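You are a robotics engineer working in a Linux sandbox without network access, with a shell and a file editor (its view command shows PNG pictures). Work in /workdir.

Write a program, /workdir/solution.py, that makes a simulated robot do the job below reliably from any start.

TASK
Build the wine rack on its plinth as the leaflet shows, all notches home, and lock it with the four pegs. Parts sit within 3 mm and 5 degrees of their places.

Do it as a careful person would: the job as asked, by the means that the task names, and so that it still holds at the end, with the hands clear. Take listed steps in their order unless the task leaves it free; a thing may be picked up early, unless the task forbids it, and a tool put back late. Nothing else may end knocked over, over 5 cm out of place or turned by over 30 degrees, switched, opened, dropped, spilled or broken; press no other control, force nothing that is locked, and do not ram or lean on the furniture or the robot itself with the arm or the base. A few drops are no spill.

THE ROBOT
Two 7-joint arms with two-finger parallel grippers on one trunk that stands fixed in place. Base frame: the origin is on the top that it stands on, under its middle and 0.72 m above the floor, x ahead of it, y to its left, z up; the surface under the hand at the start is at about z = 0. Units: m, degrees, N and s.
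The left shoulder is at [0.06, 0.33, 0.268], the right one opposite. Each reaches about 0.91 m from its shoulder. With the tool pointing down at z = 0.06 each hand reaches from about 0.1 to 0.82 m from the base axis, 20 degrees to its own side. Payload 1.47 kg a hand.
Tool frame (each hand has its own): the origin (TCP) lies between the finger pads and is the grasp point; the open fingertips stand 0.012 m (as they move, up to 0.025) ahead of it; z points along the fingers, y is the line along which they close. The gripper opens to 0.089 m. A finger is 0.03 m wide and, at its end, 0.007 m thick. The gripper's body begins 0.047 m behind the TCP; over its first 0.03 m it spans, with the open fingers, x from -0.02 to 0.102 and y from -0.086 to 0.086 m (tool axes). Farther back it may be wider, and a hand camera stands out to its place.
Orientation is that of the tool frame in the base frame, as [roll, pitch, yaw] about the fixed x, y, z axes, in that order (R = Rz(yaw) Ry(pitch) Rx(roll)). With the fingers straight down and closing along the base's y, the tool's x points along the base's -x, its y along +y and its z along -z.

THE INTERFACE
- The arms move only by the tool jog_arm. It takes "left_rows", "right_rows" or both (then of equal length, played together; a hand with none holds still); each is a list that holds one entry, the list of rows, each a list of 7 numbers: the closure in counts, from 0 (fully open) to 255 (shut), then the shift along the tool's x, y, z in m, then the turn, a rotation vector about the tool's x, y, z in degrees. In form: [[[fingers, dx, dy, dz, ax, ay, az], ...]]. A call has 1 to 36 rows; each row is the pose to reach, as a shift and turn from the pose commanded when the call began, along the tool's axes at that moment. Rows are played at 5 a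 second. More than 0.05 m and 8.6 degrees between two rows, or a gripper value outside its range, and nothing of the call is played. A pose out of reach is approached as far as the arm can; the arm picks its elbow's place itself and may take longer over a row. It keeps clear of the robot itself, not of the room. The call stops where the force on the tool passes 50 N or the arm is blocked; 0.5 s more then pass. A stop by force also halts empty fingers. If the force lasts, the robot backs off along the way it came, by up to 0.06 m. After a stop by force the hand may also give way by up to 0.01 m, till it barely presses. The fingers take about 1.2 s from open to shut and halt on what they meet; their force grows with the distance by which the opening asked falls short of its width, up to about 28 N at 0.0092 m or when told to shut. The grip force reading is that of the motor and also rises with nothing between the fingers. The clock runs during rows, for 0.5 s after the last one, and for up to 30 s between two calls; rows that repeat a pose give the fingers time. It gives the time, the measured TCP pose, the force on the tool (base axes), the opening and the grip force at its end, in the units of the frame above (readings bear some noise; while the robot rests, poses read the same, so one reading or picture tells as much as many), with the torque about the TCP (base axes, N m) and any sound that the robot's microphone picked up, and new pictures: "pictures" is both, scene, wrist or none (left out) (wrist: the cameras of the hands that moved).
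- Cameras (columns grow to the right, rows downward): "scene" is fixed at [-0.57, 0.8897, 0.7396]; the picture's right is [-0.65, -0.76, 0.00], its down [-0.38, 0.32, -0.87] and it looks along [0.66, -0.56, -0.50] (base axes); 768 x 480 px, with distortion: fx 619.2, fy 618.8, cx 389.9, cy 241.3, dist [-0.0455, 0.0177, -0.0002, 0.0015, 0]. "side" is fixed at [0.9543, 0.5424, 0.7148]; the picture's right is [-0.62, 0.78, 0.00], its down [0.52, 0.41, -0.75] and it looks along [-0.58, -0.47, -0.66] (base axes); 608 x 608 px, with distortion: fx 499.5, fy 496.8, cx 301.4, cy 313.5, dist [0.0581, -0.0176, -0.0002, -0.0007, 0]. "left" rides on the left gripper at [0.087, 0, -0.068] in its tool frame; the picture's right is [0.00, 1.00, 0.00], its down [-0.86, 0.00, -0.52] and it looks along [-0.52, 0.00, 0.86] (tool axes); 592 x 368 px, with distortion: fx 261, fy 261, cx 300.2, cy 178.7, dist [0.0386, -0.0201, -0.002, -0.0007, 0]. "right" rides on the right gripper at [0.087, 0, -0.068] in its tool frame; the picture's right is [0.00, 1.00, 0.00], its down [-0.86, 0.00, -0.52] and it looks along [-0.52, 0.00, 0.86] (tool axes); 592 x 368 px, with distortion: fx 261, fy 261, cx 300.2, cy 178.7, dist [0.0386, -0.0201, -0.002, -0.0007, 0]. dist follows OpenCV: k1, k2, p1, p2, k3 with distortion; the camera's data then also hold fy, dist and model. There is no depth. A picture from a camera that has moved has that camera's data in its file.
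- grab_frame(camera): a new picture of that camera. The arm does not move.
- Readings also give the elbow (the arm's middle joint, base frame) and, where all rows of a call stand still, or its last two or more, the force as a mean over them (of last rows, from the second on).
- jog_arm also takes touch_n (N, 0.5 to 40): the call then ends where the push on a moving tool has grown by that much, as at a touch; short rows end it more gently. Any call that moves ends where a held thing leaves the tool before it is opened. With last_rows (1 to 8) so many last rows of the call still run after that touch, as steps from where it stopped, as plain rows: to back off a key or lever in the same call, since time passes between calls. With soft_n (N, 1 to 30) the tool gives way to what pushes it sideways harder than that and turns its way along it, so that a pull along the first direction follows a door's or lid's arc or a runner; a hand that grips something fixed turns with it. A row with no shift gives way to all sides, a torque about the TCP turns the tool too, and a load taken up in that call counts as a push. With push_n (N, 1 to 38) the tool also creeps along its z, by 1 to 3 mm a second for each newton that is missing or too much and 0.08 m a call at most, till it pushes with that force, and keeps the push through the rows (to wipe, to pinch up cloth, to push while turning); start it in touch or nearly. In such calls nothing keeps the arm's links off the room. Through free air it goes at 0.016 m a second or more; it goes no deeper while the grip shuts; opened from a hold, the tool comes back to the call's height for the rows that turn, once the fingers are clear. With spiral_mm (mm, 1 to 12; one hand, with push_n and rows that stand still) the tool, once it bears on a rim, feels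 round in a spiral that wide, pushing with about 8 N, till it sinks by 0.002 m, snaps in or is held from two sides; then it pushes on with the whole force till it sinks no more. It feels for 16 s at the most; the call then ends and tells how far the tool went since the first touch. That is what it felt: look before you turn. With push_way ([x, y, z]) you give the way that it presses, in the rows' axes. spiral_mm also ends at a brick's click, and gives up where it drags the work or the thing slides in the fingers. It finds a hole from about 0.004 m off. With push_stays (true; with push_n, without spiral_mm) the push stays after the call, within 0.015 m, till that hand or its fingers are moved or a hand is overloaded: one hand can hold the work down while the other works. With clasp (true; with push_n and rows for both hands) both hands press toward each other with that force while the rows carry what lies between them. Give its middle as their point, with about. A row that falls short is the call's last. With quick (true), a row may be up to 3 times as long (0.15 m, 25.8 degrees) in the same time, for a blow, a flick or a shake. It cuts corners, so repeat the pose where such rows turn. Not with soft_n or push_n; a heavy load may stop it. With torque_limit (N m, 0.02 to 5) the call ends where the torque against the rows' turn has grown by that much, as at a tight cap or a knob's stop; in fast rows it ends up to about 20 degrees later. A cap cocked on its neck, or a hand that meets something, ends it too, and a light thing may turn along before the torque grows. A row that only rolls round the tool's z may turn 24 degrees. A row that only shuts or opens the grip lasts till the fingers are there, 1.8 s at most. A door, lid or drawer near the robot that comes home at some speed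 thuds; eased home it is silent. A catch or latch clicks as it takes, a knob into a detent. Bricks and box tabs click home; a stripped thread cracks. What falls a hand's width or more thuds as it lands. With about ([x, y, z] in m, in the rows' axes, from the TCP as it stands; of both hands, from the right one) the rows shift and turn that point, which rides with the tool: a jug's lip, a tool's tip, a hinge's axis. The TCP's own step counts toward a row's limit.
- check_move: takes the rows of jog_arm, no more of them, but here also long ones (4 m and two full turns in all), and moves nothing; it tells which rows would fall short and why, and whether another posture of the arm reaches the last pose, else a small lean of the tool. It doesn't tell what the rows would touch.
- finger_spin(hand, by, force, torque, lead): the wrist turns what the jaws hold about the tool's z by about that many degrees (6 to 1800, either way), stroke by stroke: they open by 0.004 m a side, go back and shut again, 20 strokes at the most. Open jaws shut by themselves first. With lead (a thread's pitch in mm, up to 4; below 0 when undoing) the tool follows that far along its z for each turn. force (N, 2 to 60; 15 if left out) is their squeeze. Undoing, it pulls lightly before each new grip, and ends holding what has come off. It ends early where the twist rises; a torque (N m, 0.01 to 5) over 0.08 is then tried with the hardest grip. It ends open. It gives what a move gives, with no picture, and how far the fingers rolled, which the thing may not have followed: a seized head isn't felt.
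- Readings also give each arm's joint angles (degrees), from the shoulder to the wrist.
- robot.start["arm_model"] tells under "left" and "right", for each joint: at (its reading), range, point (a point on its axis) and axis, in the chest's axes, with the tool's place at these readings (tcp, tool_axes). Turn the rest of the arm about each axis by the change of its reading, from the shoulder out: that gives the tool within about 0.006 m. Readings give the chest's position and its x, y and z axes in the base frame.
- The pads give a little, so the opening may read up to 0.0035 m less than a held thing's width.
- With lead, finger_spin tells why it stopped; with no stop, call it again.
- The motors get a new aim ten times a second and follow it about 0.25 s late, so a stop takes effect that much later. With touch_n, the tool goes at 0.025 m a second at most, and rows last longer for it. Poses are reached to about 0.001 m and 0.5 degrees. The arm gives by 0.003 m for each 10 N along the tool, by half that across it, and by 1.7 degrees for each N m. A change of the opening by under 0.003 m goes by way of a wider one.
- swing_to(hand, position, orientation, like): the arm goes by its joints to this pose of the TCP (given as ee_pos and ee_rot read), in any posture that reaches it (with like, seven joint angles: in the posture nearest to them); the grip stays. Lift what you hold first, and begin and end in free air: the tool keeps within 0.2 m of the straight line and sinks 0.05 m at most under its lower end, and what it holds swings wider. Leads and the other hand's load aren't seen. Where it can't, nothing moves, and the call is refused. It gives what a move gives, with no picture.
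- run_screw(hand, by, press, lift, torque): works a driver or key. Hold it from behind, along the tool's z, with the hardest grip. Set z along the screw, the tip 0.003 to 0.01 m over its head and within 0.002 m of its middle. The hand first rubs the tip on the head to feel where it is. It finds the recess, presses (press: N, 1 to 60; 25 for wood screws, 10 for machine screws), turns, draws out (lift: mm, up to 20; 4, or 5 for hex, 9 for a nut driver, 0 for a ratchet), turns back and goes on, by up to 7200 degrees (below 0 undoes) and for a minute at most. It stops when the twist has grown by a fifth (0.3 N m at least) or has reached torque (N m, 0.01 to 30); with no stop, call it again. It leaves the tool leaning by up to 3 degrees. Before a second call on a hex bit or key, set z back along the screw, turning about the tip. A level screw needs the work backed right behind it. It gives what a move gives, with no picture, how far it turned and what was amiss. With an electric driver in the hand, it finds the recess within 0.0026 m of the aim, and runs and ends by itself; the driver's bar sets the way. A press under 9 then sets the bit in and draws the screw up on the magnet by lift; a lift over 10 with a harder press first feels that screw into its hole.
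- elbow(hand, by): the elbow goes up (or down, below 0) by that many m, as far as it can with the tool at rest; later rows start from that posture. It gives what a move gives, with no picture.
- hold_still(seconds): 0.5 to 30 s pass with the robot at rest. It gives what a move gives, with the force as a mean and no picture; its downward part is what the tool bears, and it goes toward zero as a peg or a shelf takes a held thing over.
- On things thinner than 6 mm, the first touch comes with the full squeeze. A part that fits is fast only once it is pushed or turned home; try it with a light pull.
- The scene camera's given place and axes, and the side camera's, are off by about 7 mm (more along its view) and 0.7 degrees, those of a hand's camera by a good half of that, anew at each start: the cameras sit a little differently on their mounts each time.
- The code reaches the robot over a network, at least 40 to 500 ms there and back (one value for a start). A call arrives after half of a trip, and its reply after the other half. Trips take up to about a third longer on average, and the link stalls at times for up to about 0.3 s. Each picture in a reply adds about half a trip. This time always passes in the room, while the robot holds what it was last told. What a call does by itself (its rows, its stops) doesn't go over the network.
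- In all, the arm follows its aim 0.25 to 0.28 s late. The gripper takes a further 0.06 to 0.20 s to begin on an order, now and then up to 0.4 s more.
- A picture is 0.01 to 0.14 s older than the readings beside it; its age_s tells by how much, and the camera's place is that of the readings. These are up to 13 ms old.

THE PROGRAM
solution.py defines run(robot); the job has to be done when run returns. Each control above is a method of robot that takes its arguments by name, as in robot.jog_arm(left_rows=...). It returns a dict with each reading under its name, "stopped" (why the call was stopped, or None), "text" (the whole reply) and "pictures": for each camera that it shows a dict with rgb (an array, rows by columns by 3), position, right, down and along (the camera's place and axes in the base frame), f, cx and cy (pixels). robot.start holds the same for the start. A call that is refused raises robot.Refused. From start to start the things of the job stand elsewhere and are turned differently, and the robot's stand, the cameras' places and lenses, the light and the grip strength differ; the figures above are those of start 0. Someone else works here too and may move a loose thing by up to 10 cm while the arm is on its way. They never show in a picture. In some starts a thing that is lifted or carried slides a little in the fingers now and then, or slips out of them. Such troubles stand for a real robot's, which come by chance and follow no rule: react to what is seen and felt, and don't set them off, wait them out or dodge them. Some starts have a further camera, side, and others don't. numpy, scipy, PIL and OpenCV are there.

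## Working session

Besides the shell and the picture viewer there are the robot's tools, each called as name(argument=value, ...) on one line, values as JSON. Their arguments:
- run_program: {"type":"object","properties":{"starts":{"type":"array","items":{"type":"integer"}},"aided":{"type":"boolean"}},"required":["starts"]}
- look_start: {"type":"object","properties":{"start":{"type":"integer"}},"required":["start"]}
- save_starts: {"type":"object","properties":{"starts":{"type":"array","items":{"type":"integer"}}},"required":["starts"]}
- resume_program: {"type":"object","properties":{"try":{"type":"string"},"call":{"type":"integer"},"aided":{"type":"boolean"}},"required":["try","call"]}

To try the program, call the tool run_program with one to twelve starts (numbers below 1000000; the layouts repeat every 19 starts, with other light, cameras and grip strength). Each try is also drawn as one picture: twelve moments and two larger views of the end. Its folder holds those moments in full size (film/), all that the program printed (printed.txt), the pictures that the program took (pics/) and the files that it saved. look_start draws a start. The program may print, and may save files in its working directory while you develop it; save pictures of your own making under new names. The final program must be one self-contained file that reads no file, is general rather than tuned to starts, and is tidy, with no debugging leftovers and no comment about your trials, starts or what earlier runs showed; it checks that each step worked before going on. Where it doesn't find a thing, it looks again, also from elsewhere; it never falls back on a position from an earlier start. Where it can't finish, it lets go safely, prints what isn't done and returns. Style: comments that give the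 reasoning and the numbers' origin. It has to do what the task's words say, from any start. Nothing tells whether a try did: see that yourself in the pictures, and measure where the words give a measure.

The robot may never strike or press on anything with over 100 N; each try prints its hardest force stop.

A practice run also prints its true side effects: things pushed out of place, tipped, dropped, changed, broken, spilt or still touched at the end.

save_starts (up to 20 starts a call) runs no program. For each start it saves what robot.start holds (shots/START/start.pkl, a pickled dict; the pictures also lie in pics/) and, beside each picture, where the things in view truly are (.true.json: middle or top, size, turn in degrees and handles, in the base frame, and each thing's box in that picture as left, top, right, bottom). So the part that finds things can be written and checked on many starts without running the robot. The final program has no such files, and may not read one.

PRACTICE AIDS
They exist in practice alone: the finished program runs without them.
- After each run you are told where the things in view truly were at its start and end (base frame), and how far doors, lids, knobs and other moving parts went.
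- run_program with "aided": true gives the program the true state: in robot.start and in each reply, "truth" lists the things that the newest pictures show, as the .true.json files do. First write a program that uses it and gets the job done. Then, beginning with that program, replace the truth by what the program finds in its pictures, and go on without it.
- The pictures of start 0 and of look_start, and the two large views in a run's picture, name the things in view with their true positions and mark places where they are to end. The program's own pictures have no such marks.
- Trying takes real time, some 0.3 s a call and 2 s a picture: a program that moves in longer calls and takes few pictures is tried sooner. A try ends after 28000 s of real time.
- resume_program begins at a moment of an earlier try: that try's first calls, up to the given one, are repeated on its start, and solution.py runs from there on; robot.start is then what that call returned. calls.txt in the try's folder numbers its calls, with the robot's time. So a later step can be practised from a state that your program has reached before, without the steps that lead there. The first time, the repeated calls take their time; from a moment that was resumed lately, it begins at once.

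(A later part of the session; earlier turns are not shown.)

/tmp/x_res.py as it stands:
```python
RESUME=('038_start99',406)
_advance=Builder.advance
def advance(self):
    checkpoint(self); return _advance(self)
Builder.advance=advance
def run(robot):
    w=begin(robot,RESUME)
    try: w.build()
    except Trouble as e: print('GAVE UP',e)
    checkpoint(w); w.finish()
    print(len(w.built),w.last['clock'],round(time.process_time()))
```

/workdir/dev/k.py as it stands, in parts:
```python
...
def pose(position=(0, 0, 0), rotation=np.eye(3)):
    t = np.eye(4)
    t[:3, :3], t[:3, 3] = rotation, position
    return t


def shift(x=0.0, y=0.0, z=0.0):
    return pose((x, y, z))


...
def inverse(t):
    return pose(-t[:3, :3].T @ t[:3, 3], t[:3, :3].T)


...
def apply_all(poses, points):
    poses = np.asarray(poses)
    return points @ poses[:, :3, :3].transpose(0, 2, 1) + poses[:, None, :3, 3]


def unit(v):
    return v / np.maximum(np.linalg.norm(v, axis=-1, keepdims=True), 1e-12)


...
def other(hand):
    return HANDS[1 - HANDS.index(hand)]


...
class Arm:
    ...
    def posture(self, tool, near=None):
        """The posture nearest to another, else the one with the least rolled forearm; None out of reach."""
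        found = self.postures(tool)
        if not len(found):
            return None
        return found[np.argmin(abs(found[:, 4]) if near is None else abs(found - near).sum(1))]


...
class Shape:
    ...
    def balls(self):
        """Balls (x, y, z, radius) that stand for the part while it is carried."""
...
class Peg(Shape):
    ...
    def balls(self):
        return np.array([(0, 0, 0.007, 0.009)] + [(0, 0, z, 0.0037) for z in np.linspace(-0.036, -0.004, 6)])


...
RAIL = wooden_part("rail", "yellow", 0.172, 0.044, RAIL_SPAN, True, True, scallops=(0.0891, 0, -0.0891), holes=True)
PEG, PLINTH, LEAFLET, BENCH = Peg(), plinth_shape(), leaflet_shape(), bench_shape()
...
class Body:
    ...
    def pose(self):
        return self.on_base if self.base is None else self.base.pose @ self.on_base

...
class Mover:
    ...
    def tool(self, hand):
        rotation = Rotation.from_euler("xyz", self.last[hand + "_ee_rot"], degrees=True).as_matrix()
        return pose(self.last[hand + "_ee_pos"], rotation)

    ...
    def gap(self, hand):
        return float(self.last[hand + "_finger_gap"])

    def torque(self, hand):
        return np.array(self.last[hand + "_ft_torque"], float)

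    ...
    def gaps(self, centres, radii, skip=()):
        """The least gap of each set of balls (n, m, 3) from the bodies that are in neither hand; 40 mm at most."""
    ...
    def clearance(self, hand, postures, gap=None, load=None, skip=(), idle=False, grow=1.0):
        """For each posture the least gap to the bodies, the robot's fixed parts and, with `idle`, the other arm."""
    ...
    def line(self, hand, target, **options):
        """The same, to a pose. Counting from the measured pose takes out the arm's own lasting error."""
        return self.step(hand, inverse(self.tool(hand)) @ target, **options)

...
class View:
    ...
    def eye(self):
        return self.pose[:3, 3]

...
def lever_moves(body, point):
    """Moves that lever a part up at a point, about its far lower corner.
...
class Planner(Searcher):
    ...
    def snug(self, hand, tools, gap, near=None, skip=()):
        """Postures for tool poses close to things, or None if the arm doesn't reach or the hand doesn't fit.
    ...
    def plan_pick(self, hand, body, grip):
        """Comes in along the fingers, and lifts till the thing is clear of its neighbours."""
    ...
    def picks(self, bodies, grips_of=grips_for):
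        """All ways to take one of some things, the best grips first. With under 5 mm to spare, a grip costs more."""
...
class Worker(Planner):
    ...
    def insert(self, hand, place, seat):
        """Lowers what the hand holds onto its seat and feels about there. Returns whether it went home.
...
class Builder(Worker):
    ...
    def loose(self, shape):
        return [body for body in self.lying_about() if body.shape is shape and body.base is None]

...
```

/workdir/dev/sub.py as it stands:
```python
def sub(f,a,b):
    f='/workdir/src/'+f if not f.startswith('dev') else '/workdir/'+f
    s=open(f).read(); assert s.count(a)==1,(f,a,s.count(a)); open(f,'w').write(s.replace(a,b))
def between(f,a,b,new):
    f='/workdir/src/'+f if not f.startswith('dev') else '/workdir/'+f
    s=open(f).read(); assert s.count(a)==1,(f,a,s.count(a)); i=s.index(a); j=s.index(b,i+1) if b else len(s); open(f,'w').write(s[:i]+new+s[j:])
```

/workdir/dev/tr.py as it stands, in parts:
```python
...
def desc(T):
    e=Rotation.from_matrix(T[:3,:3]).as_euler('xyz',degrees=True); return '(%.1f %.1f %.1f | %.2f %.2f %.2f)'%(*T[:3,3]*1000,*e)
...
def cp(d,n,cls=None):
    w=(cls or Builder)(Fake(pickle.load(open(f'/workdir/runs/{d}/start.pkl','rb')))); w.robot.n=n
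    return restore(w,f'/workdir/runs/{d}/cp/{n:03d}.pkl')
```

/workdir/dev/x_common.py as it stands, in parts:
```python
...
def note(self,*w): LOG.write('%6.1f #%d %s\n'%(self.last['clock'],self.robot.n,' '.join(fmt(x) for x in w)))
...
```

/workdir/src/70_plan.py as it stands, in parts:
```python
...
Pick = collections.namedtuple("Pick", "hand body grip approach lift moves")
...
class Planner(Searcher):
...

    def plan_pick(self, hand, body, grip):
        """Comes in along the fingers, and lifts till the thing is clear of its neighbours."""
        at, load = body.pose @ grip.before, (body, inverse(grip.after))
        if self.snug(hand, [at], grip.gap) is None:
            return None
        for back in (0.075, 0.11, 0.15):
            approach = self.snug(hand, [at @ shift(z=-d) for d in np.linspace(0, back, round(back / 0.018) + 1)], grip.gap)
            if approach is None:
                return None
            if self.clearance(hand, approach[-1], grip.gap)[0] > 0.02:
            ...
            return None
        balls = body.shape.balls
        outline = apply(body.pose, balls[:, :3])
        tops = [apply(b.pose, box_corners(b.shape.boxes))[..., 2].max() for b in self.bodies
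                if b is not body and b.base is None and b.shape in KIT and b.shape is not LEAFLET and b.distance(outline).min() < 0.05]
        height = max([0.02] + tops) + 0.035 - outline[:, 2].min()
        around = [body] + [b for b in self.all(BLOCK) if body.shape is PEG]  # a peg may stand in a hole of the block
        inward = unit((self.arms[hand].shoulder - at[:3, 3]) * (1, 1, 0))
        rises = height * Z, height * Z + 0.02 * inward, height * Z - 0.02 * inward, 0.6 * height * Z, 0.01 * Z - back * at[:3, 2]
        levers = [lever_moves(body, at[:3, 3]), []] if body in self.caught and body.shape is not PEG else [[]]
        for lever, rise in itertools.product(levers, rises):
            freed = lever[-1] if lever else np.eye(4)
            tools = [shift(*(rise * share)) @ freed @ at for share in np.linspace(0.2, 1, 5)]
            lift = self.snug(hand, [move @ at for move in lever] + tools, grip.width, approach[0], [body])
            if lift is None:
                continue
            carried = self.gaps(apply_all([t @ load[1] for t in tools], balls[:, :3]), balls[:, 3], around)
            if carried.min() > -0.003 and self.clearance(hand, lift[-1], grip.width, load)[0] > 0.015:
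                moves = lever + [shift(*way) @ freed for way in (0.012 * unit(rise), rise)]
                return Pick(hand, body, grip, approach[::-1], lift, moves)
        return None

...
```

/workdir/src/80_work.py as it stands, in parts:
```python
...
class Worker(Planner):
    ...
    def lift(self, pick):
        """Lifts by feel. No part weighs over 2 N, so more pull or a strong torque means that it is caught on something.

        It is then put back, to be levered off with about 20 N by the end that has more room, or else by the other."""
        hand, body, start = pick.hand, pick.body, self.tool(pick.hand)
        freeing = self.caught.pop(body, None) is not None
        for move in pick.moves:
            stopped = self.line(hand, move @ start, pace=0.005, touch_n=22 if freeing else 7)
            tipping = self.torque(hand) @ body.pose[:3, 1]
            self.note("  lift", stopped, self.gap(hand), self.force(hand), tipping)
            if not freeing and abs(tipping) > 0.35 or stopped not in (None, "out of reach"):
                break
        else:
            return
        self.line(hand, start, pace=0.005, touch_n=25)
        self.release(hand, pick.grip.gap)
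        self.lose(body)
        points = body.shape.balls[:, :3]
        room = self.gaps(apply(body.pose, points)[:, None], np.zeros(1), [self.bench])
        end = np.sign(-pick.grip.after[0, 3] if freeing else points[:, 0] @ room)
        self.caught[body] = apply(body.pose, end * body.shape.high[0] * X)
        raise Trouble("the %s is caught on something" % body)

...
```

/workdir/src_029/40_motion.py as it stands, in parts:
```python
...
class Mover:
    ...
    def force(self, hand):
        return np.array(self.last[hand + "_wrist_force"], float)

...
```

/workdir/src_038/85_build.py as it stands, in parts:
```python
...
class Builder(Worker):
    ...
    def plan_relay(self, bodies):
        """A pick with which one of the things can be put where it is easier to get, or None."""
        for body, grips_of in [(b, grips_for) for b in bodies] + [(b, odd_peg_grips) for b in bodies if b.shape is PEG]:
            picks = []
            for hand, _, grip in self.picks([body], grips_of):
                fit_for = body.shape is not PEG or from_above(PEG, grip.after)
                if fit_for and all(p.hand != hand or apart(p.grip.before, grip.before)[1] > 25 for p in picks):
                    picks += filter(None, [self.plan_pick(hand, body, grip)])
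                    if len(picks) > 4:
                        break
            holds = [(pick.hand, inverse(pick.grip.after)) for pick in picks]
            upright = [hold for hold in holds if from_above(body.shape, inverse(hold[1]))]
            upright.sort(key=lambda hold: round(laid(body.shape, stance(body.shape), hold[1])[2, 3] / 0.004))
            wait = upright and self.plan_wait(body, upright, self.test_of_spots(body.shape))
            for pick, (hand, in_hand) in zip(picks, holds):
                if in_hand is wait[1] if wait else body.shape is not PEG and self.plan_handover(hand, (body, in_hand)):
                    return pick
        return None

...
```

```bash
cd /workdir; sed 's/stopped in row \([0-9]*\).*tool got/ROW \1/' runs/042_start99/log.txt | cut -c1-190 | grep -v -E " hop | review " | head -70; cat runs/042_start99/printed.txt
```

```text
 700.7 #406 == checkpoint 11 cpu 1
 700.7 #406 take right rail at (0.203, 0.284, 0.029) 2.676 (-5.2 0.0 32.6 | 180.00 -12.00 0.00) 0.030 (202.5 284.2 6.5 | 1.30 0.03 84.89)
 712.4 #412   measure rail 0.795 116 0.650 (0.3 -0.3 -0.1 | -0.27 -0.11 -0.09)
 714.9 #414   measure rail 0.797 193 0.572 (-0.0 -0.2 -0.1 | -0.46 0.01 0.04)
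 718.8 #416   down None (-0.6 0.4 0.2 | -0.14 0.24 0.20) [ 0.6 -0.2 -0.7]
 720.5 #417   shut 0.014 27.700 (-0.8 0.6 0.3 | 0.09 -0.16 0.10) [ 0.7 -0.8  0.4]
 721.7 #418   lift ROW 3 0.014 [ 0.8 -1.8 -0.7] 0.118
       TROUBLE the rail at (0.204, 0.284, 0.028) is caught on something
 725.8 #421 == checkpoint 11 cpu 4
 768.9 #446   fell home? 10 0.000 0 0.500 (0.0 0.0 0.0 | 0.00 0.00 0.00)
 768.9 #446 again rail 0.791 836 0.725 (203.3 283.8 6.4 | 0.27 0.03 84.52)
 768.9 #446   rack 8 0.707 37 0.658 2.058
 768.9 #446   rack 9 0.000 0 0.500 -0.500
 768.9 #446   rack 11 0.000 0 0.500 -0.500
 768.9 #446 == checkpoint 11 cpu 8
 768.9 #446 take left rail at (0.203, 0.284, 0.028) 16.836 (-130.2 0.0 38.6 | 180.00 -12.00 0.00) 0.030 (203.3 283.8 6.4 | 0.27 0.03 84.52)
 781.3 #450   measure rail 0.790 67 0.656 (0.5 -0.4 -0.0 | 0.01 -0.04 -0.03)
 782.7 #452   measure rail 0.780 131 0.663 (-0.1 0.0 -0.0 | 0.00 -0.02 -0.03)
 786.7 #454   down None (-1.5 -0.3 1.1 | 0.03 0.07 -0.09) [-0.3 -0.2 -0.1]
 788.4 #455   shut 0.014 27.400 (-1.6 0.0 1.0 | -0.09 -0.03 0.00) [ 1.9 -0.3  1.3]
 789.6 #456   lift None 0.014 [  6.    0.  -10.6] 0.256
 791.7 #457   lift None 0.014 [  5.8   3.  -17. ] 0.148
 791.7 #457 == checkpoint 11 cpu 13
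 791.7 #457 set down left rail (295.2 550.2 2.0 | 0.00 0.00 180.00)
 804.7 #462   down (0.2 0.3 -0.2 | 0.10 -0.33 -0.08) [-0.2 -0.4  1.1] [0.01 0.25 0.  ] None
 807.6 #465   measure rail 0.795 64 0.705 (0.7 -0.2 -0.1 | -0.03 -0.17 -0.06)
 807.6 #465 == checkpoint 11 cpu 16
 807.6 #465 take left rail at (0.295, 0.550, 0.022) 2.433 (-5.2 0.0 32.6 | 180.00 -12.00 0.00) 0.030 (294.5 550.4 -0.1 | -0.03 -0.17 179.94)
 811.0 #467   measure rail 0.819 90 0.700 (-0.1 0.0 -0.0 | -0.04 0.01 -0.07)
 812.5 #469   measure rail 0.809 164 0.684 (-0.1 -0.1 -0.1 | -0.02 0.05 -0.01)
 817.2 #471   down None (1.1 -0.4 0.4 | 0.28 0.29 -0.40) [-0.6 -0.5 -0.6]
 818.7 #472   shut 0.014 28.200 (0.5 -1.3 0.4 | 0.38 0.29 -0.40) [ 0.6 -0.2  0. ]
 820.0 #473   lift None 0.014 [-0.8  0.3 -0.5] -0.030
 822.3 #474   lift None 0.014 [-0.2  0.3 -1. ] 0.000
 822.3 #474 == checkpoint 11 cpu 18
 822.3 #474 fit left rail (-0.0 -65.0 238.0 | 0.00 0.00 0.00) [51.4533  8.7204  0.     94.6512 -5.4179 65.582  25.2104]
 834.3 #480   watched True [ -44.4  -41.1    0.   166.6   74.8   98.9 -127.4]
 834.3 #482   measure plinth 0.688 1411 0.611 (-1.4 0.9 -0.2 | -0.29 -0.13 -0.16)
 834.3 #482   measure rail 0.704 207 0.679 (-0.2 0.5 0.2 | 0.40 0.03 -0.04)
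 834.3 #482   measure rail 0.702 231 0.694 (-0.1 -0.0 0.0 | 0.26 -0.06 -0.17)
 834.3 #482   in hand (-2.4 0.0 32.6 | 180.00 -12.29 0.00) (-2.7 -0.5 32.2 | -179.39 -12.26 0.22)
 834.3 #482   measure side panel 0.687 94 0.670 (0.1 -0.0 0.0 | 0.02 0.01 0.09)
 834.3 #482   measure side panel 0.663 84 0.640 (0.0 0.2 -0.0 | -0.12 0.01 0.01)
 838.7 #485   creep (0.0 -0.9 23.4 | -0.15 0.17 -0.06) [-1.1 -0.9 -1. ] [-0.01  0.    0.01]
 842.4 #486   sink (0.9 0.3 0.4 | -0.15 -0.03 -0.07) [-1.   0.9  5.2] [-0.03 -0.15  0.03] False
 845.7 #490   measure plinth 0.695 1684 0.620 (0.2 -0.1 0.0 | -0.03 -0.00 0.05)
 845.7 #490   measure rail 0.752 292 0.713 (0.2 0.5 -0.1 | 0.96 -0.05 0.04)
 845.7 #490 == checkpoint 12 cpu 20
 845.7 #490 take left top bar at (0.299, -0.365, 0.023) 1.801 (5.2 -0.0 34.6 | 180.00 -12.00 180.00) 0.030 (299.0 -365.0 5.9 | 0.24 0.01 89.95)
 854.0 #494   measure top bar 0.786 65 0.506 (-0.2 -0.3 -0.1 | 0.00 0.05 -0.00)
 855.5 #496   measure top bar 0.785 122 0.583 (0.2 -0.1 -0.0 | -0.00 -0.08 0.01)
 859.4 #498   down None (-0.6 0.5 1.1 | 0.05 0.12 0.00) [ 0.7  0.  -0.4]
 861.1 #499   shut 0.014 28.500 (-0.6 0.1 0.9 | 0.05 0.12 0.00) [ 1.4  0.  -0.4]
 862.4 #500   lift None 0.014 [-0.1  0.2 -0.8] -0.030
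 864.5 #501   lift None 0.014 [ 0.3  0.2 -0.7] -0.010
 864.5 #501 == checkpoint 12 cpu 23
 864.5 #501 fit left top bar (-148.0 -0.0 261.0 | -0.00 0.00 -90.00) [ 55.2652  -8.8247   0.     107.2487 -10.6161  87.1158 118.2125]
 873.2 #505   watched True [  2.8  11.3   1.2  94.4  52.7 111.6 -42. ]
 873.2 #507   measure plinth 0.690 1179 0.616 (-0.4 0.1 0.0 | 0.03 0.05 0.01)
 873.2 #507   measure top bar 0.673 83 0.657 (-0.1 -0.2 0.6 | -0.14 0.02 0.05)
 873.2 #507   measure top bar 0.675 102 0.645 (0.5 0.1 0.0 | -0.13 0.13 -0.23)
 873.2 #507   in hand (-1.5 0.0 34.0 | 180.00 12.12 180.00) (-1.8 -0.0 33.3 | 179.77 11.97 -179.81)
 873.2 #507   measure rail 0.790 196 0.700 (0.1 0.1 0.3 | -0.43 -0.00 0.03)
 873.2 #507   measure rail 0.764 163 0.637 (-0.0 -0.0 0.2 | 0.39 0.00 -0.00)
 877.6 #510   creep (0.6 0.8 23.5 | 0.15 -0.01 0.16) [0.  0.5 0. ] [-0.03  0.    0.03]
 881.3 #511   sink (0.3 -0.0 0.4 | 0.44 0.29 0.10) [ 1.1 -0.4 -0.4] [-0.02 -0.03  0.01] True
 884.3 #515   measure plinth 0.661 1296 0.635 (0.1 0.2 0.3 | 0.01 -0.08 0.08)
 884.3 #515   measure top bar 0.710 148 0.641 (0.5 0.3 0.1 | 0.60 0.11 0.09)
 884.3 #515 == checkpoint 13 cpu 25
 884.3 #515 take right top bar at (0.195, -0.495, 0.017) 2.801 (5.2 0.0 34.6 | 180.00 12.00 0.00) 0.030 (194.5 -495.9 0.3 | -1.65 0.14 -29.95)
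Setback: the rail at (0.204, 0.284, 0.028) is caught on something
The rack is built and pegged.
18 1155.0 52
```

```bash
cd /workdir && cat > /tmp/a.py <<'E'
import sys; sys.path.insert(0,'/workdir/dev')
from tr import *
w=cp('042_start99',446)
body=w.loose(RAIL)[0]
n=0
for hand,b,grip in w.picks([body])[:60]:
    p=w.plan_pick(hand,b,grip)
    if p:
        at=b.pose@grip.before
        L=lever_moves(b,at[:3,3])
        print(hand,round(grip.cost,1),desc(grip.before),len(p.moves))
        if n==0:
          for mv in L+[shift(z=0.04)@L[-1]]:
            t=mv@at; q=w.arms[hand].posture(t,p.approach[-1]); print('   ',desc(t),q if q is None else (q.round(), w.clearance(hand,q,grip.width,skip=[b],grow=1.27)), w.snug(hand,[t],grip.width,p.approach[-1],[b]) is not None)
          for rise in (0.0426*Z,):
            tools=[shift(*(rise*s))@L[-1]@at for s in np.linspace(.2,1,5)]
            load=(b,inverse(grip.after))
            print(w.gaps(apply_all([t@load[1] for t in tools],RAIL.balls[:,:3]),RAIL.balls[:,3],[b]))
        n+=1
E
python3 /tmp/a.py
```

```text
left 16.8 (-130.2 0.0 38.6 | 180.00 -12.00 0.00) 2
    (191.9 161.2 81.7 | -179.58 -4.97 84.44) (array([ 54., -36.,   0., 174.,  -4.,  46., 142.]), array([0.0389192])) True
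    (193.2 172.5 117.1 | -179.43 2.03 84.44) None False
    (195.1 188.0 150.9 | -179.28 9.03 84.45) None False
    (195.1 188.0 190.9 | -179.28 9.03 84.45) (array([ 37., -68.,   0., 170.,   8.,  74., 120.]), array([0.04])) True
[0.00698684 0.01205462 0.01899435 0.02666771 0.03467138]
right 16.8 (-130.2 0.0 38.6 | 180.00 -12.00 0.00) 5
left 16.9 (-135.2 0.0 40.0 | 180.00 -24.00 0.00) 5
right 17.2 (-125.0 0.0 36.1 | 180.00 0.00 0.00) 5
left 17.5 (-139.7 0.0 40.1 | 180.00 -36.00 0.00) 5
left 17.8 (-130.2 0.0 38.6 | 180.00 12.00 180.00) 2
right 17.8 (-130.2 0.0 38.6 | 180.00 12.00 180.00) 2
left 17.9 (-135.2 0.0 40.0 | 180.00 24.00 180.00) 5
left 18.2 (-130.2 0.0 38.6 | 180.00 -12.00 0.00) 2
right 18.2 (-130.2 0.0 38.6 | 180.00 -12.00 0.00) 5
left 18.3 (-135.2 0.0 40.0 | 180.00 -24.00 0.00) 5
left 18.5 (-139.7 0.0 40.1 | 180.00 36.00 180.00) 5
right 18.6 (-125.0 0.0 36.1 | 180.00 0.00 0.00) 5
left 18.8 (-139.7 0.0 40.1 | 180.00 -36.00 0.00) 5
left 18.8 (-130.2 -1.0 38.6 | -173.87 -11.93 -1.27) 5
right 18.8 (-130.2 -1.0 38.6 | -173.87 -11.93 -1.27) 5
left 18.8 (-130.2 1.0 38.6 | 173.87 -11.93 1.27) 2
right 18.8 (-130.2 1.0 38.6 | 173.87 -11.93 1.27) 5
left 18.9 (-135.2 -1.0 39.9 | -173.44 -23.86 -2.66) 5
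left 19.2 (-130.2 0.0 38.6 | 180.00 12.00 180.00) 2
right 19.2 (-130.2 0.0 38.6 | 180.00 12.00 180.00) 2
right 19.2 (-125.0 -0.9 36.0 | -174.00 0.00 0.00) 5
right 19.2 (-125.0 0.9 36.0 | 174.00 0.00 0.00) 2
right 19.2 (-125.0 -0.9 36.0 | 174.00 0.00 180.00) 2
left 19.3 (-135.2 0.0 40.0 | 180.00 24.00 180.00) 5
left 19.5 (-139.7 -0.9 40.0 | -172.60 -35.77 -4.34) 5
left 19.8 (-139.7 0.0 40.1 | 180.00 36.00 180.00) 5
left 19.8 (-130.2 1.0 38.6 | -173.87 11.93 -178.73) 2
```

```bash
cd /workdir && cat > /tmp/e.py <<'E'
import sys; sys.path.insert(0,'/workdir/dev')
from sub import *
sub('70_plan.py','''    def plan_pick(self, hand, body, grip):
        """Comes in along the fingers, and lifts till the thing is clear of its neighbours."""''',
'''    def plan_pick(self, hand, body, grip, levered=False):
        """Comes in along the fingers, levers the thing up if need be, and lifts till it is clear of its neighbours."""''')
sub('70_plan.py','''        rises = height * Z, height * Z + 0.02 * inward, height * Z - 0.02 * inward, 0.6 * height * Z, 0.01 * Z - back * at[:3, 2]
        levers = [lever_moves(body, at[:3, 3]), []] if body in self.caught and body.shape is not PEG else [[]]
        for lever, rise in itertools.product(levers, rises):
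            freed = lever[-1] if lever else np.eye(4)
''','''        lever = lever_moves(body, at[:3, 3]) if levered else []
        freed = lever[-1] if levered else np.eye(4)
        for rise in (height * Z, height * Z + 0.02 * inward, height * Z - 0.02 * inward, 0.6 * height * Z,
                     0.01 * Z - back * at[:3, 2]):
''')
sub('85_build.py','''        for body, grips_of in [(b, grips_for) for b in bodies] + [(b, odd_peg_grips) for b in bodies if b.shape is PEG]:
''','''        ways = [(body, grips_for, True) for body in bodies if body in self.caught and body.shape is not PEG]
        ways += [(body, grips_for, False) for body in bodies]
        ways += [(body, odd_peg_grips, False) for body in bodies if body.shape is PEG]
        for body, grips_of, levered in ways:
''')
sub('85_build.py','[self.plan_pick(hand, body, grip)])','[self.plan_pick(hand, body, grip, levered)])')
E
python3 /tmp/e.py && dev/build.sh dev/x_common.py /tmp/x_res.py && cat > /tmp/a.py <<'E'
import sys,time; sys.path.insert(0,'/workdir/dev')
from tr import *
for r,n in (('042_start99',446),('038_start105',144)):
    w=cp(r,n); t=time.time()
    p=w.plan_relay(list(w.caught)); print(p.hand,desc(p.grip.before),len(p.moves),time.time()-t)
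E
python3 /tmp/a.py; sed -n 88,116p runs/038_start105/log.txt | cut -c1-200; sed -n 160,215p runs/038_start105/log.txt | grep -v " hop " | cut -c1-200
```

```text
left (-125.0 -1.8 35.9 | -168.00 0.00 0.00) 5 5.573925733566284
left (-10.8 5.1 37.6 | 161.62 11.40 -3.76) 5 13.39163327217102
 154.4 #86    hop left [ 33.  -7.   0.  87.  -2. 111. -72.] [  51.  -14.    0.  111.    6.  107. -120.] [-1.  0.  1.  0. -0. -0. -0.]
 156.1 #87    hop left [  51.  -14.    0.  111.    6.  107. -120.] [  68.  -21.    0.  134.   13.  103. -167.] [-0. -0.  0. -0.  0.  0. -0.]
 157.9 #88    hop left [  68.  -21.    0.  134.   13.  103. -167.] [  74.   -8.    0.  131.  -21.   77. -117.] [-4.  0.  3. -0.  0. -0. -0.]
 159.8 #89    hop left [  74.   -8.    0.  131.  -21.   77. -117.] [ 80.   5.   0. 127. -54.  52. -66.] [-9.  0.  9. -0. -1.  1.  0.]
 159.8 #89   watched True [ 71.4   5.6   9.1 127.  -55.   52.4 -66. ]
 159.8 #91   measure plinth 0.697 135 0.593 (-0.4 -0.2 -0.1 | 0.00 -0.12 0.06)
 159.8 #91   measure runner 0.712 100 0.610 (0.1 0.2 -0.3 | 0.11 -0.14 0.03)
 159.8 #91   measure runner 0.704 130 0.627 (0.1 -0.0 -0.0 | 0.04 -0.16 -0.27)
 159.8 #91   in hand (-2.8 0.0 38.3 | 180.00 -12.00 0.00) (-2.7 -0.1 38.6 | -179.90 -11.70 0.25)
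 163.3 #94   creep (-0.2 -0.2 9.7 | -0.12 0.09 -0.20) [-0.2 -0.2  0.2] [-0.02  0.    0.  ]
 165.7 #95   sink (-0.2 0.5 0.2 | -0.11 -0.01 -0.20) [-1.  -0.1  1.1] [-0.08 -0.02 -0.02] True
 168.5 #99   measure plinth 0.740 267 0.706 (0.1 -0.0 -0.1 | 0.03 -0.08 0.06)
 168.5 #99   measure runner 0.720 148 0.627 (0.1 0.1 0.1 | 0.37 -0.04 0.03)
 168.5 #99 == checkpoint 1 cpu 30
 168.5 #99 take right runner at (0.171, -0.264, 0.016) 4.698 (10.2 0.0 39.0 | 180.00 24.00 0.00) 0.030 (170.9 -263.8 0.7 | -0.64 0.41 -0.71)
 200.2 #100    hop left [ 71.   6.   9. 127. -55.  52. -66.] [ 69. -13.   5. 139. -28.  66. -47.] [-2. -0.  2.  0.  0. -0. -0.]
 201.5 #101    hop left [ 69. -13.   5. 139. -28.  66. -47.] [ 68. -32.   0. 151.  -1.  79. -29.] [-2. -0.  2.  0.  1. -0. -1.]
 203.9 #102    hop left [ 68. -32.   0. 151.  -1.  79. -29.] [ -6. -31.   0. 139.  -8.  87. -81.] [ 1. -0. -1.  0. -0.  0.  0.]
 205.5 #103    hop left [ -6. -31.   0. 139.  -8.  87. -81.] [-30.  12.   0. 110.   0.  58. -66.] [ 0.  0. -0. -0.  0.  0.  0.]
 207.6 #104    hop right [ 26.   1.  11. 136. -12.  51. 138.] [ 21. -15.   5. 151.  -3.  60.  75.] [-0. -0.  0.  0.  0.  0.  0.]
 209.6 #105    hop right [ 21. -15.   5. 151.  -3.  60.  75.] [ 16. -31.   0. 165.   7.  70.  13.] [-0.  0.  0.  0.  0.  0. -0.]
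 209.6 #106   measure runner 0.722 81 0.490 (1.4 -0.3 -0.6 | 0.05 -0.27 0.08)
 210.9 #108   measure runner 0.728 152 0.502 (-0.8 0.1 -0.7 | 0.22 0.17 -0.02)
 214.5 #110   down None (-0.3 -0.1 1.4 | -0.13 0.01 -0.29) [ 0.2 -0.5  0.9]
 216.2 #111   shut 0.014 27.900 (0.3 0.6 0.5 | -0.05 0.01 -0.11) [-0.2 -0.3 -1.1]
 217.4 #112   lift None 0.014 [-2.2  0.3 -4.9] -0.370
       TROUBLE the runner at (0.173, -0.265, 0.017) is caught on something
 221.2 #115 == checkpoint 1 cpu 82
 228.3 #120    hop right [ 14. -30.  -1. 154.   5.  80.  12.] [  1. -42.  -0. 148.   5.  94.  74.] [-1. -0.  1.  0.  0.  0. -0.]
 300.9 #153   measure runner 0.682 102 0.533 (-0.3 -0.0 -0.4 | -0.10 0.22 -0.12)
 302.9 #155   measure runner 0.650 202 0.490 (-0.0 -0.0 -0.3 | -0.05 -0.11 0.06)
 306.4 #157   down out of reach (-0.0 -1.1 -7.3 | 0.13 0.02 -0.20) [-0.1 -0.1 -0.3]
       TROUBLE the fingers did not get to the runner at (0.173, -0.264, 0.014): out of reach
 306.4 #157 == checkpoint 1 cpu 108
 306.4 #157 take right runner at (0.173, -0.264, 0.014) 24.999 (-1.3 0.0 39.1 | 180.00 36.00 0.00) 0.030 (173.0 -264.7 -0.6 | -0.78 0.10 -0.40)
 328.6 #163   measure runner 0.732 71 0.470 (-0.7 -0.4 -0.1 | 0.19 0.31 -0.05)
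 329.9 #165   measure runner 0.732 142 0.527 (0.3 0.2 0.1 | 0.30 0.05 -0.01)
 333.6 #167   down None (-0.1 -0.1 0.2 | 0.17 0.26 0.02) [0.6 0.1 0.2]
 335.2 #168   shut 0.014 27.800 (-0.2 -0.1 0.1 | 0.17 0.26 0.02) [-0.1  0.   0.4]
 336.4 #169   lift None 0.014 [-3.6  1.1 -6. ] -0.359
 340.2 #170   lift None 0.014 [0.2 0.1 0.1] -0.010
 340.2 #170 == checkpoint 1 cpu 122
 340.2 #170 set down right runner (215.0 9.7 2.0 | 0.00 0.00 0.00)
 363.1 #177   down (-0.2 0.8 4.7 | 0.08 -0.04 -0.16) [-0.7  0.5  0.1] [-0.01 -0.01 -0.04] stopped in row 6 (right hand): the force on the tool changed by as much as was asked; the commanded pose now l
 366.2 #180   measure runner 0.751 67 0.441 (0.8 -0.2 -0.4 | -0.09 0.29 -0.34)
 366.2 #180 == checkpoint 1 cpu 131
 366.2 #180 take right runner at (0.216, 0.010, 0.015) 32.737 (81.2 12.5 47.4 | 180.00 30.00 90.00) 0.023 (215.8 9.5 -0.4 | -0.09 0.29 -0.34)
 399.5 #183   measure runner 0.641 100 0.565 (0.2 -1.1 -0.2 | -0.16 -0.09 -0.11)
 400.7 #185   measure runner 0.648 194 0.559 (0.1 -0.2 0.1 | -0.29 0.01 -0.05)
 404.4 #187   down None (-0.5 -0.1 -0.7 | 0.01 -0.16 -0.06) [-0.4 -0.2 -0.7]
 405.8 #188   shut 0.018 27.800 (-0.5 -0.1 -0.9 | 0.01 -0.16 -0.06) [ 0.  -0.1  0.1]
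 407.0 #189   lift None 0.018 [-0.4 -0.1 -1.2] -0.070
 409.2 #190   lift None 0.018 [ 0.4  0.6 -0.1] -0.010
 409.2 #190 == checkpoint 1 cpu 189
 409.2 #190 fit right runner (148.0 0.0 13.0 | -0.00 0.00 90.00) [  24.0011   33.3481    0.      102.5406  -39.6627   21.2592 -118.2437]
 425.2 #197   watched True [11.2 43.2 -1.5 45.4 29.9 88.1 96.5]
 425.2 #199   measure plinth 0.687 168 0.637 (-1.5 -0.2 0.1 | 0.00 0.02 0.07)
 425.2 #199   measure runner 0.726 42 0.705 (5.5 2.2 -2.2 | 0.46 -3.57 0.41)
 425.2 #199   measure runner 0.646 112 0.167 (-1.5 -0.8 -2.3 | -0.54 1.37 -0.39)
 425.2 #199   measure runner 0.760 80 0.630 (-3.8 -1.2 -2.3 | -1.76 0.99 0.60)
 425.2 #199   in hand (13.5 -81.2 48.2 | -149.84 0.00 90.00) (16.7 -79.3 51.8 | -151.14 2.75 90.42)
 429.7 #202   creep (0.2 -0.2 10.8 | 0.26 0.04 0.28) [ 0.3 -0.2 -0.9] [0.03 0.   0.02]
 432.1 #203   sink (1.2 -0.2 1.1 | 0.06 0.04 -0.02) [ 0.3 -0.7  0.3] [ 0.04 -0.02  0.02] True
```

```bash
cd /workdir && cat > /tmp/e.py <<'E'
import sys; sys.path.insert(0,'/workdir/dev')
from sub import *
sub('70_plan.py','''                moves = lever + [shift(*way) @ freed for way in (0.012 * unit(rise), rise)]
                return Pick(hand, body, grip, approach[::-1], lift, moves)''',
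'''                return Pick(hand, body, grip, approach[::-1], lift, lever + [shift(*rise) @ freed])''')
between('80_work.py','''        """Lifts by feel. No part''','''        self.line(hand, start, pace=0.005, touch_n=25)''','''        """Lifts by feel. No part weighs over 2 N, so a pull of 10 N, or a strong torque at the top, means that it is caught.

        It is then put back, to be levered off with about 20 N by the end that has more room, or else by the other."""
        hand, body, start = pick.hand, pick.body, self.tool(pick.hand)
        freeing = self.caught.pop(body, None) is not None
        for move in pick.moves:
            stopped = self.line(hand, move @ start, pace=0.005, touch_n=22 if freeing else 10)
            self.note("  lift", stopped, self.gap(hand), self.force(hand), self.torque(hand) @ body.pose[:3, 1])
            if stopped not in (None, "out of reach"):
                break
        else:
            if freeing or abs(self.torque(hand) @ body.pose[:3, 1]) < 0.35:
                return
''')
E
python3 /tmp/e.py && dev/build.sh dev/x_common.py /tmp/x_res.py; sed -n '/def lift/,/def align/p' src/80_work.py; grep -h " lift None" runs/038*/log.txt | awk '{print $NF}' | sort -g | awk '{a[NR]=$1} END{print NR; for(i=1;i<=8;i++) printf "%s ",a[i]; print ""; for(i=NR-7;i<=NR;i++) printf "%s ",a[i]; print ""}'
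```

```text
    def lift(self, pick):
        """Lifts by feel. No part weighs over 2 N, so a pull of 10 N, or a strong torque at the top, means that it is caught.

        It is then put back, to be levered off with about 20 N by the end that has more room, or else by the other."""
        hand, body, start = pick.hand, pick.body, self.tool(pick.hand)
        freeing = self.caught.pop(body, None) is not None
        for move in pick.moves:
            stopped = self.line(hand, move @ start, pace=0.005, touch_n=22 if freeing else 10)
            self.note("  lift", stopped, self.gap(hand), self.force(hand), self.torque(hand) @ body.pose[:3, 1])
            if stopped not in (None, "out of reach"):
                break
        else:
            if freeing or abs(self.torque(hand) @ body.pose[:3, 1]) < 0.35:
                return
        self.line(hand, start, pace=0.005, touch_n=25)
        self.release(hand, pick.grip.gap)
        self.lose(body)
        points = body.shape.balls[:, :3]
        room = self.gaps(apply(body.pose, points)[:, None], np.zeros(1), [self.bench])
        end = np.sign(-pick.grip.after[0, 3] if freeing else points[:, 0] @ room)
        self.caught[body] = apply(body.pose, end * body.shape.high[0] * X)
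        raise Trouble("the %s is caught on something" % body)

    def align(self, hand, place, slot, watched):
455
-0.370 -0.359 -0.222 -0.110 -0.100 -0.090 -0.090 -0.090 
0.060 0.070 0.070 0.070 0.070 0.080 0.090 0.221 
```

resume_program(try="038_start99", call=406)

```text
start 99: the program ran to its end; ended at 1163 s after 267 calls; force stops 0; side effects: none; picture: runs/043_start99/film.png
truly, at the start (base frame, m): rack plinth middle [0.464, -0.048, 0.011], turned -28.0 degrees; notched runner middle [0.475, -0.527, 0.015], turned 163.0 degrees; notched runner middle [0.094, -0.243, 0.015], turned -168.0 degrees; scalloped rail middle [0.204, 0.284, 0.029], turned -95.0 degrees; scalloped rail middle [0.266, 0.34, 0.028], turned -90.0 degrees; side panel middle [0.469, -0.287, 0.059], turned 0.0 degrees; side panel middle [0.469, -0.339, 0.059], turned 0.0 degrees; scalloped rail middle [0.308, 0.34, 0.028], turned -90.0 degrees; scalloped rail middle [0.35, 0.34, 0.028], turned -90.0 degrees; side panel middle [0.469, -0.391, 0.059], turned 0.0 degrees; side panel middle [0.469, -0.443, 0.059], turned 0.0 degrees; scalloped rail middle [0.392, 0.34, 0.028], turned -90.0 degrees; scalloped rail middle [0.434, 0.34, 0.028], turned -90.0 degrees; dark top bar middle [0.3, -0.365, 0.023], turned -90.0 degrees; dark top bar middle [0.196, -0.496, 0.017], turned -30.0 degrees; locking peg middle [0.479, 0.172, 0.007], turned -22.0 degrees
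truly, at the end (base frame, m): rack plinth middle [0.464, -0.048, 0.011], turned -28.0 degrees; notched runner middle [0.333, 0.023, 0.028], turned -118.0 degrees; notched runner middle [0.594, -0.117, 0.028], turned 62.0 degrees; scalloped rail middle [0.432, -0.104, 0.26], turned -28.0 degrees; scalloped rail middle [0.432, -0.104, 0.152], turned 152.0 degrees; side panel middle [0.594, -0.116, 0.098], turned 62.0 degrees; side panel middle [0.333, 0.023, 0.098], turned 62.0 degrees; scalloped rail middle [0.494, 0.011, 0.152], turned 152.0 degrees; scalloped rail middle [0.433, -0.104, 0.044], turned -28.0 degrees; side panel middle [0.332, 0.023, 0.206], turned 62.0 degrees; side panel middle [0.593, -0.117, 0.206], turned 62.0 degrees; scalloped rail middle [0.494, 0.011, 0.044], turned -28.0 degrees; scalloped rail middle [0.493, 0.011, 0.26], turned -28.0 degrees; dark top bar middle [0.332, 0.023, 0.278], turned 62.0 degrees; dark top bar middle [0.593, -0.117, 0.278], turned -118.0 degrees; locking peg middle [0.623, -0.06, 0.282], turned -11.0 degrees
Setback: the rail at (0.204, 0.284, 0.028) is caught on something
The rack is built and pegged.
18 1163.3 46
```

```bash
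cd /workdir; sed 's/stopped in row \([0-9]*\).*tool got/ROW \1/' runs/043_start99/log.txt | cut -c1-190 | grep -v -E " hop | review " | head -40; cat runs/043_start99/printed.txt
```

```text
 700.7 #406 == checkpoint 11 cpu 1
 700.7 #406 take right rail at (0.203, 0.284, 0.029) 2.676 (-5.2 0.0 32.6 | 180.00 -12.00 0.00) 0.030 (202.5 284.2 6.5 | 1.30 0.03 84.89)
 711.8 #412   measure rail 0.801 116 0.662 (0.1 -0.2 -0.0 | -0.31 -0.04 -0.11)
 714.1 #414   measure rail 0.808 190 0.677 (-0.0 -0.1 -0.0 | -0.43 0.02 0.04)
 718.1 #416   down None (0.0 0.5 0.0 | -0.43 -0.28 0.29) [0.  0.3 0.3]
 719.8 #417   shut 0.014 28.300 (-0.0 0.8 -0.1 | -0.09 0.12 0.09) [ 0.2 -0.3  0.3]
 721.1 #418   lift ROW 3 0.014 [ 0.5  1.3 -0.7] -0.236
       TROUBLE the rail at (0.204, 0.284, 0.028) is caught on something
 726.9 #421 == checkpoint 11 cpu 4
 769.1 #446   fell home? 10 0.000 0 0.500 (0.0 0.0 0.0 | 0.00 0.00 0.00)
 769.1 #446 again rail 0.791 837 0.734 (203.3 284.0 6.4 | 0.53 -0.07 84.41)
 769.1 #446   rack 8 0.697 37 0.645 1.905
 769.1 #446   rack 9 0.000 0 0.500 -0.500
 769.1 #446   rack 11 0.000 0 0.500 -0.500
 769.1 #446 == checkpoint 11 cpu 8
 769.1 #446 take left rail at (0.203, 0.284, 0.028) 21.260 (-125.0 -1.8 35.9 | -168.00 0.00 0.00) 0.034 (203.3 284.0 6.4 | 0.52 -0.07 84.41)
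 781.5 #450   measure rail 0.758 89 0.698 (0.4 -0.6 -0.1 | 0.17 -0.15 -0.15)
 782.9 #452   measure rail 0.741 171 0.654 (0.1 -0.0 -0.0 | 0.05 0.06 -0.01)
 787.0 #454   down None (-1.0 -0.6 1.4 | 0.06 0.06 0.04) [-0.6  1.5 -0.5]
 788.7 #455   shut 0.017 28.000 (-1.0 1.1 -0.0 | -1.44 -0.09 0.28) [3.6 2.9 0.2]
 791.0 #456   lift None 0.014 [  6.   -8.  -15.2] 0.305
 793.2 #457   lift None 0.014 [ 4.8 -4.7 -8.8] 0.342
 795.5 #458   lift None 0.014 [ 1.7 -2.6 -1.8] 0.453
 797.8 #459   lift None 0.014 [-0.9 -0.7 -1.1] 0.091
 797.8 #459 == checkpoint 11 cpu 13
 797.8 #459 set down left rail (295.2 550.2 2.0 | 0.00 0.00 0.00)
 811.1 #464   down (2.1 -0.6 -0.3 | 0.00 -0.50 -0.20) [0.4 0.2 0.3] [ 0.   -0.22  0.05] None
 814.0 #467   measure rail 0.777 64 0.609 (0.8 -0.9 -0.2 | 0.03 -0.14 -0.14)
 814.0 #467 == checkpoint 11 cpu 16
 814.0 #467 take left rail at (0.296, 0.549, 0.022) 2.433 (5.2 -0.0 32.6 | 180.00 -12.00 180.00) 0.030 (296.0 549.4 -0.2 | 0.03 -0.14 -0.14)
 823.0 #472   measure rail 0.823 90 0.703 (-0.4 0.3 -0.2 | -0.02 0.40 0.03)
 824.4 #474   measure rail 0.803 162 0.675 (0.2 0.2 -0.1 | -0.01 0.02 -0.04)
 828.4 #476   down None (1.1 -0.9 -2.0 | -0.29 -0.17 -0.05) [-0.3 -0.6  0.3]
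 830.1 #477   shut 0.014 27.800 (1.0 -1.0 -1.8 | -0.29 -0.17 -0.05) [ 0.1 -0.6 -0.1]
 832.8 #478   lift None 0.014 [ 0.7 -0.1 -1.1] -0.010
 832.8 #478 == checkpoint 11 cpu 17
 832.8 #478 fit left rail (0.0 -65.0 238.0 | 0.00 0.00 180.00) [51.4415  8.9739  0.     93.8189 -5.1405 66.5622 24.8281]
 846.1 #484   watched True [ -44.4  -41.8   -0.1  167.    74.8   98.9 -127.3]
 846.1 #486   measure plinth 0.685 1415 0.604 (-1.1 1.0 -0.2 | -0.32 -0.15 0.04)
 846.1 #486   measure rail 0.700 211 0.667 (0.1 -0.6 0.1 | -0.48 -0.22 -0.00)
Setback: the rail at (0.204, 0.284, 0.028) is caught on something
The rack is built and pegged.
18 1163.3 46
```

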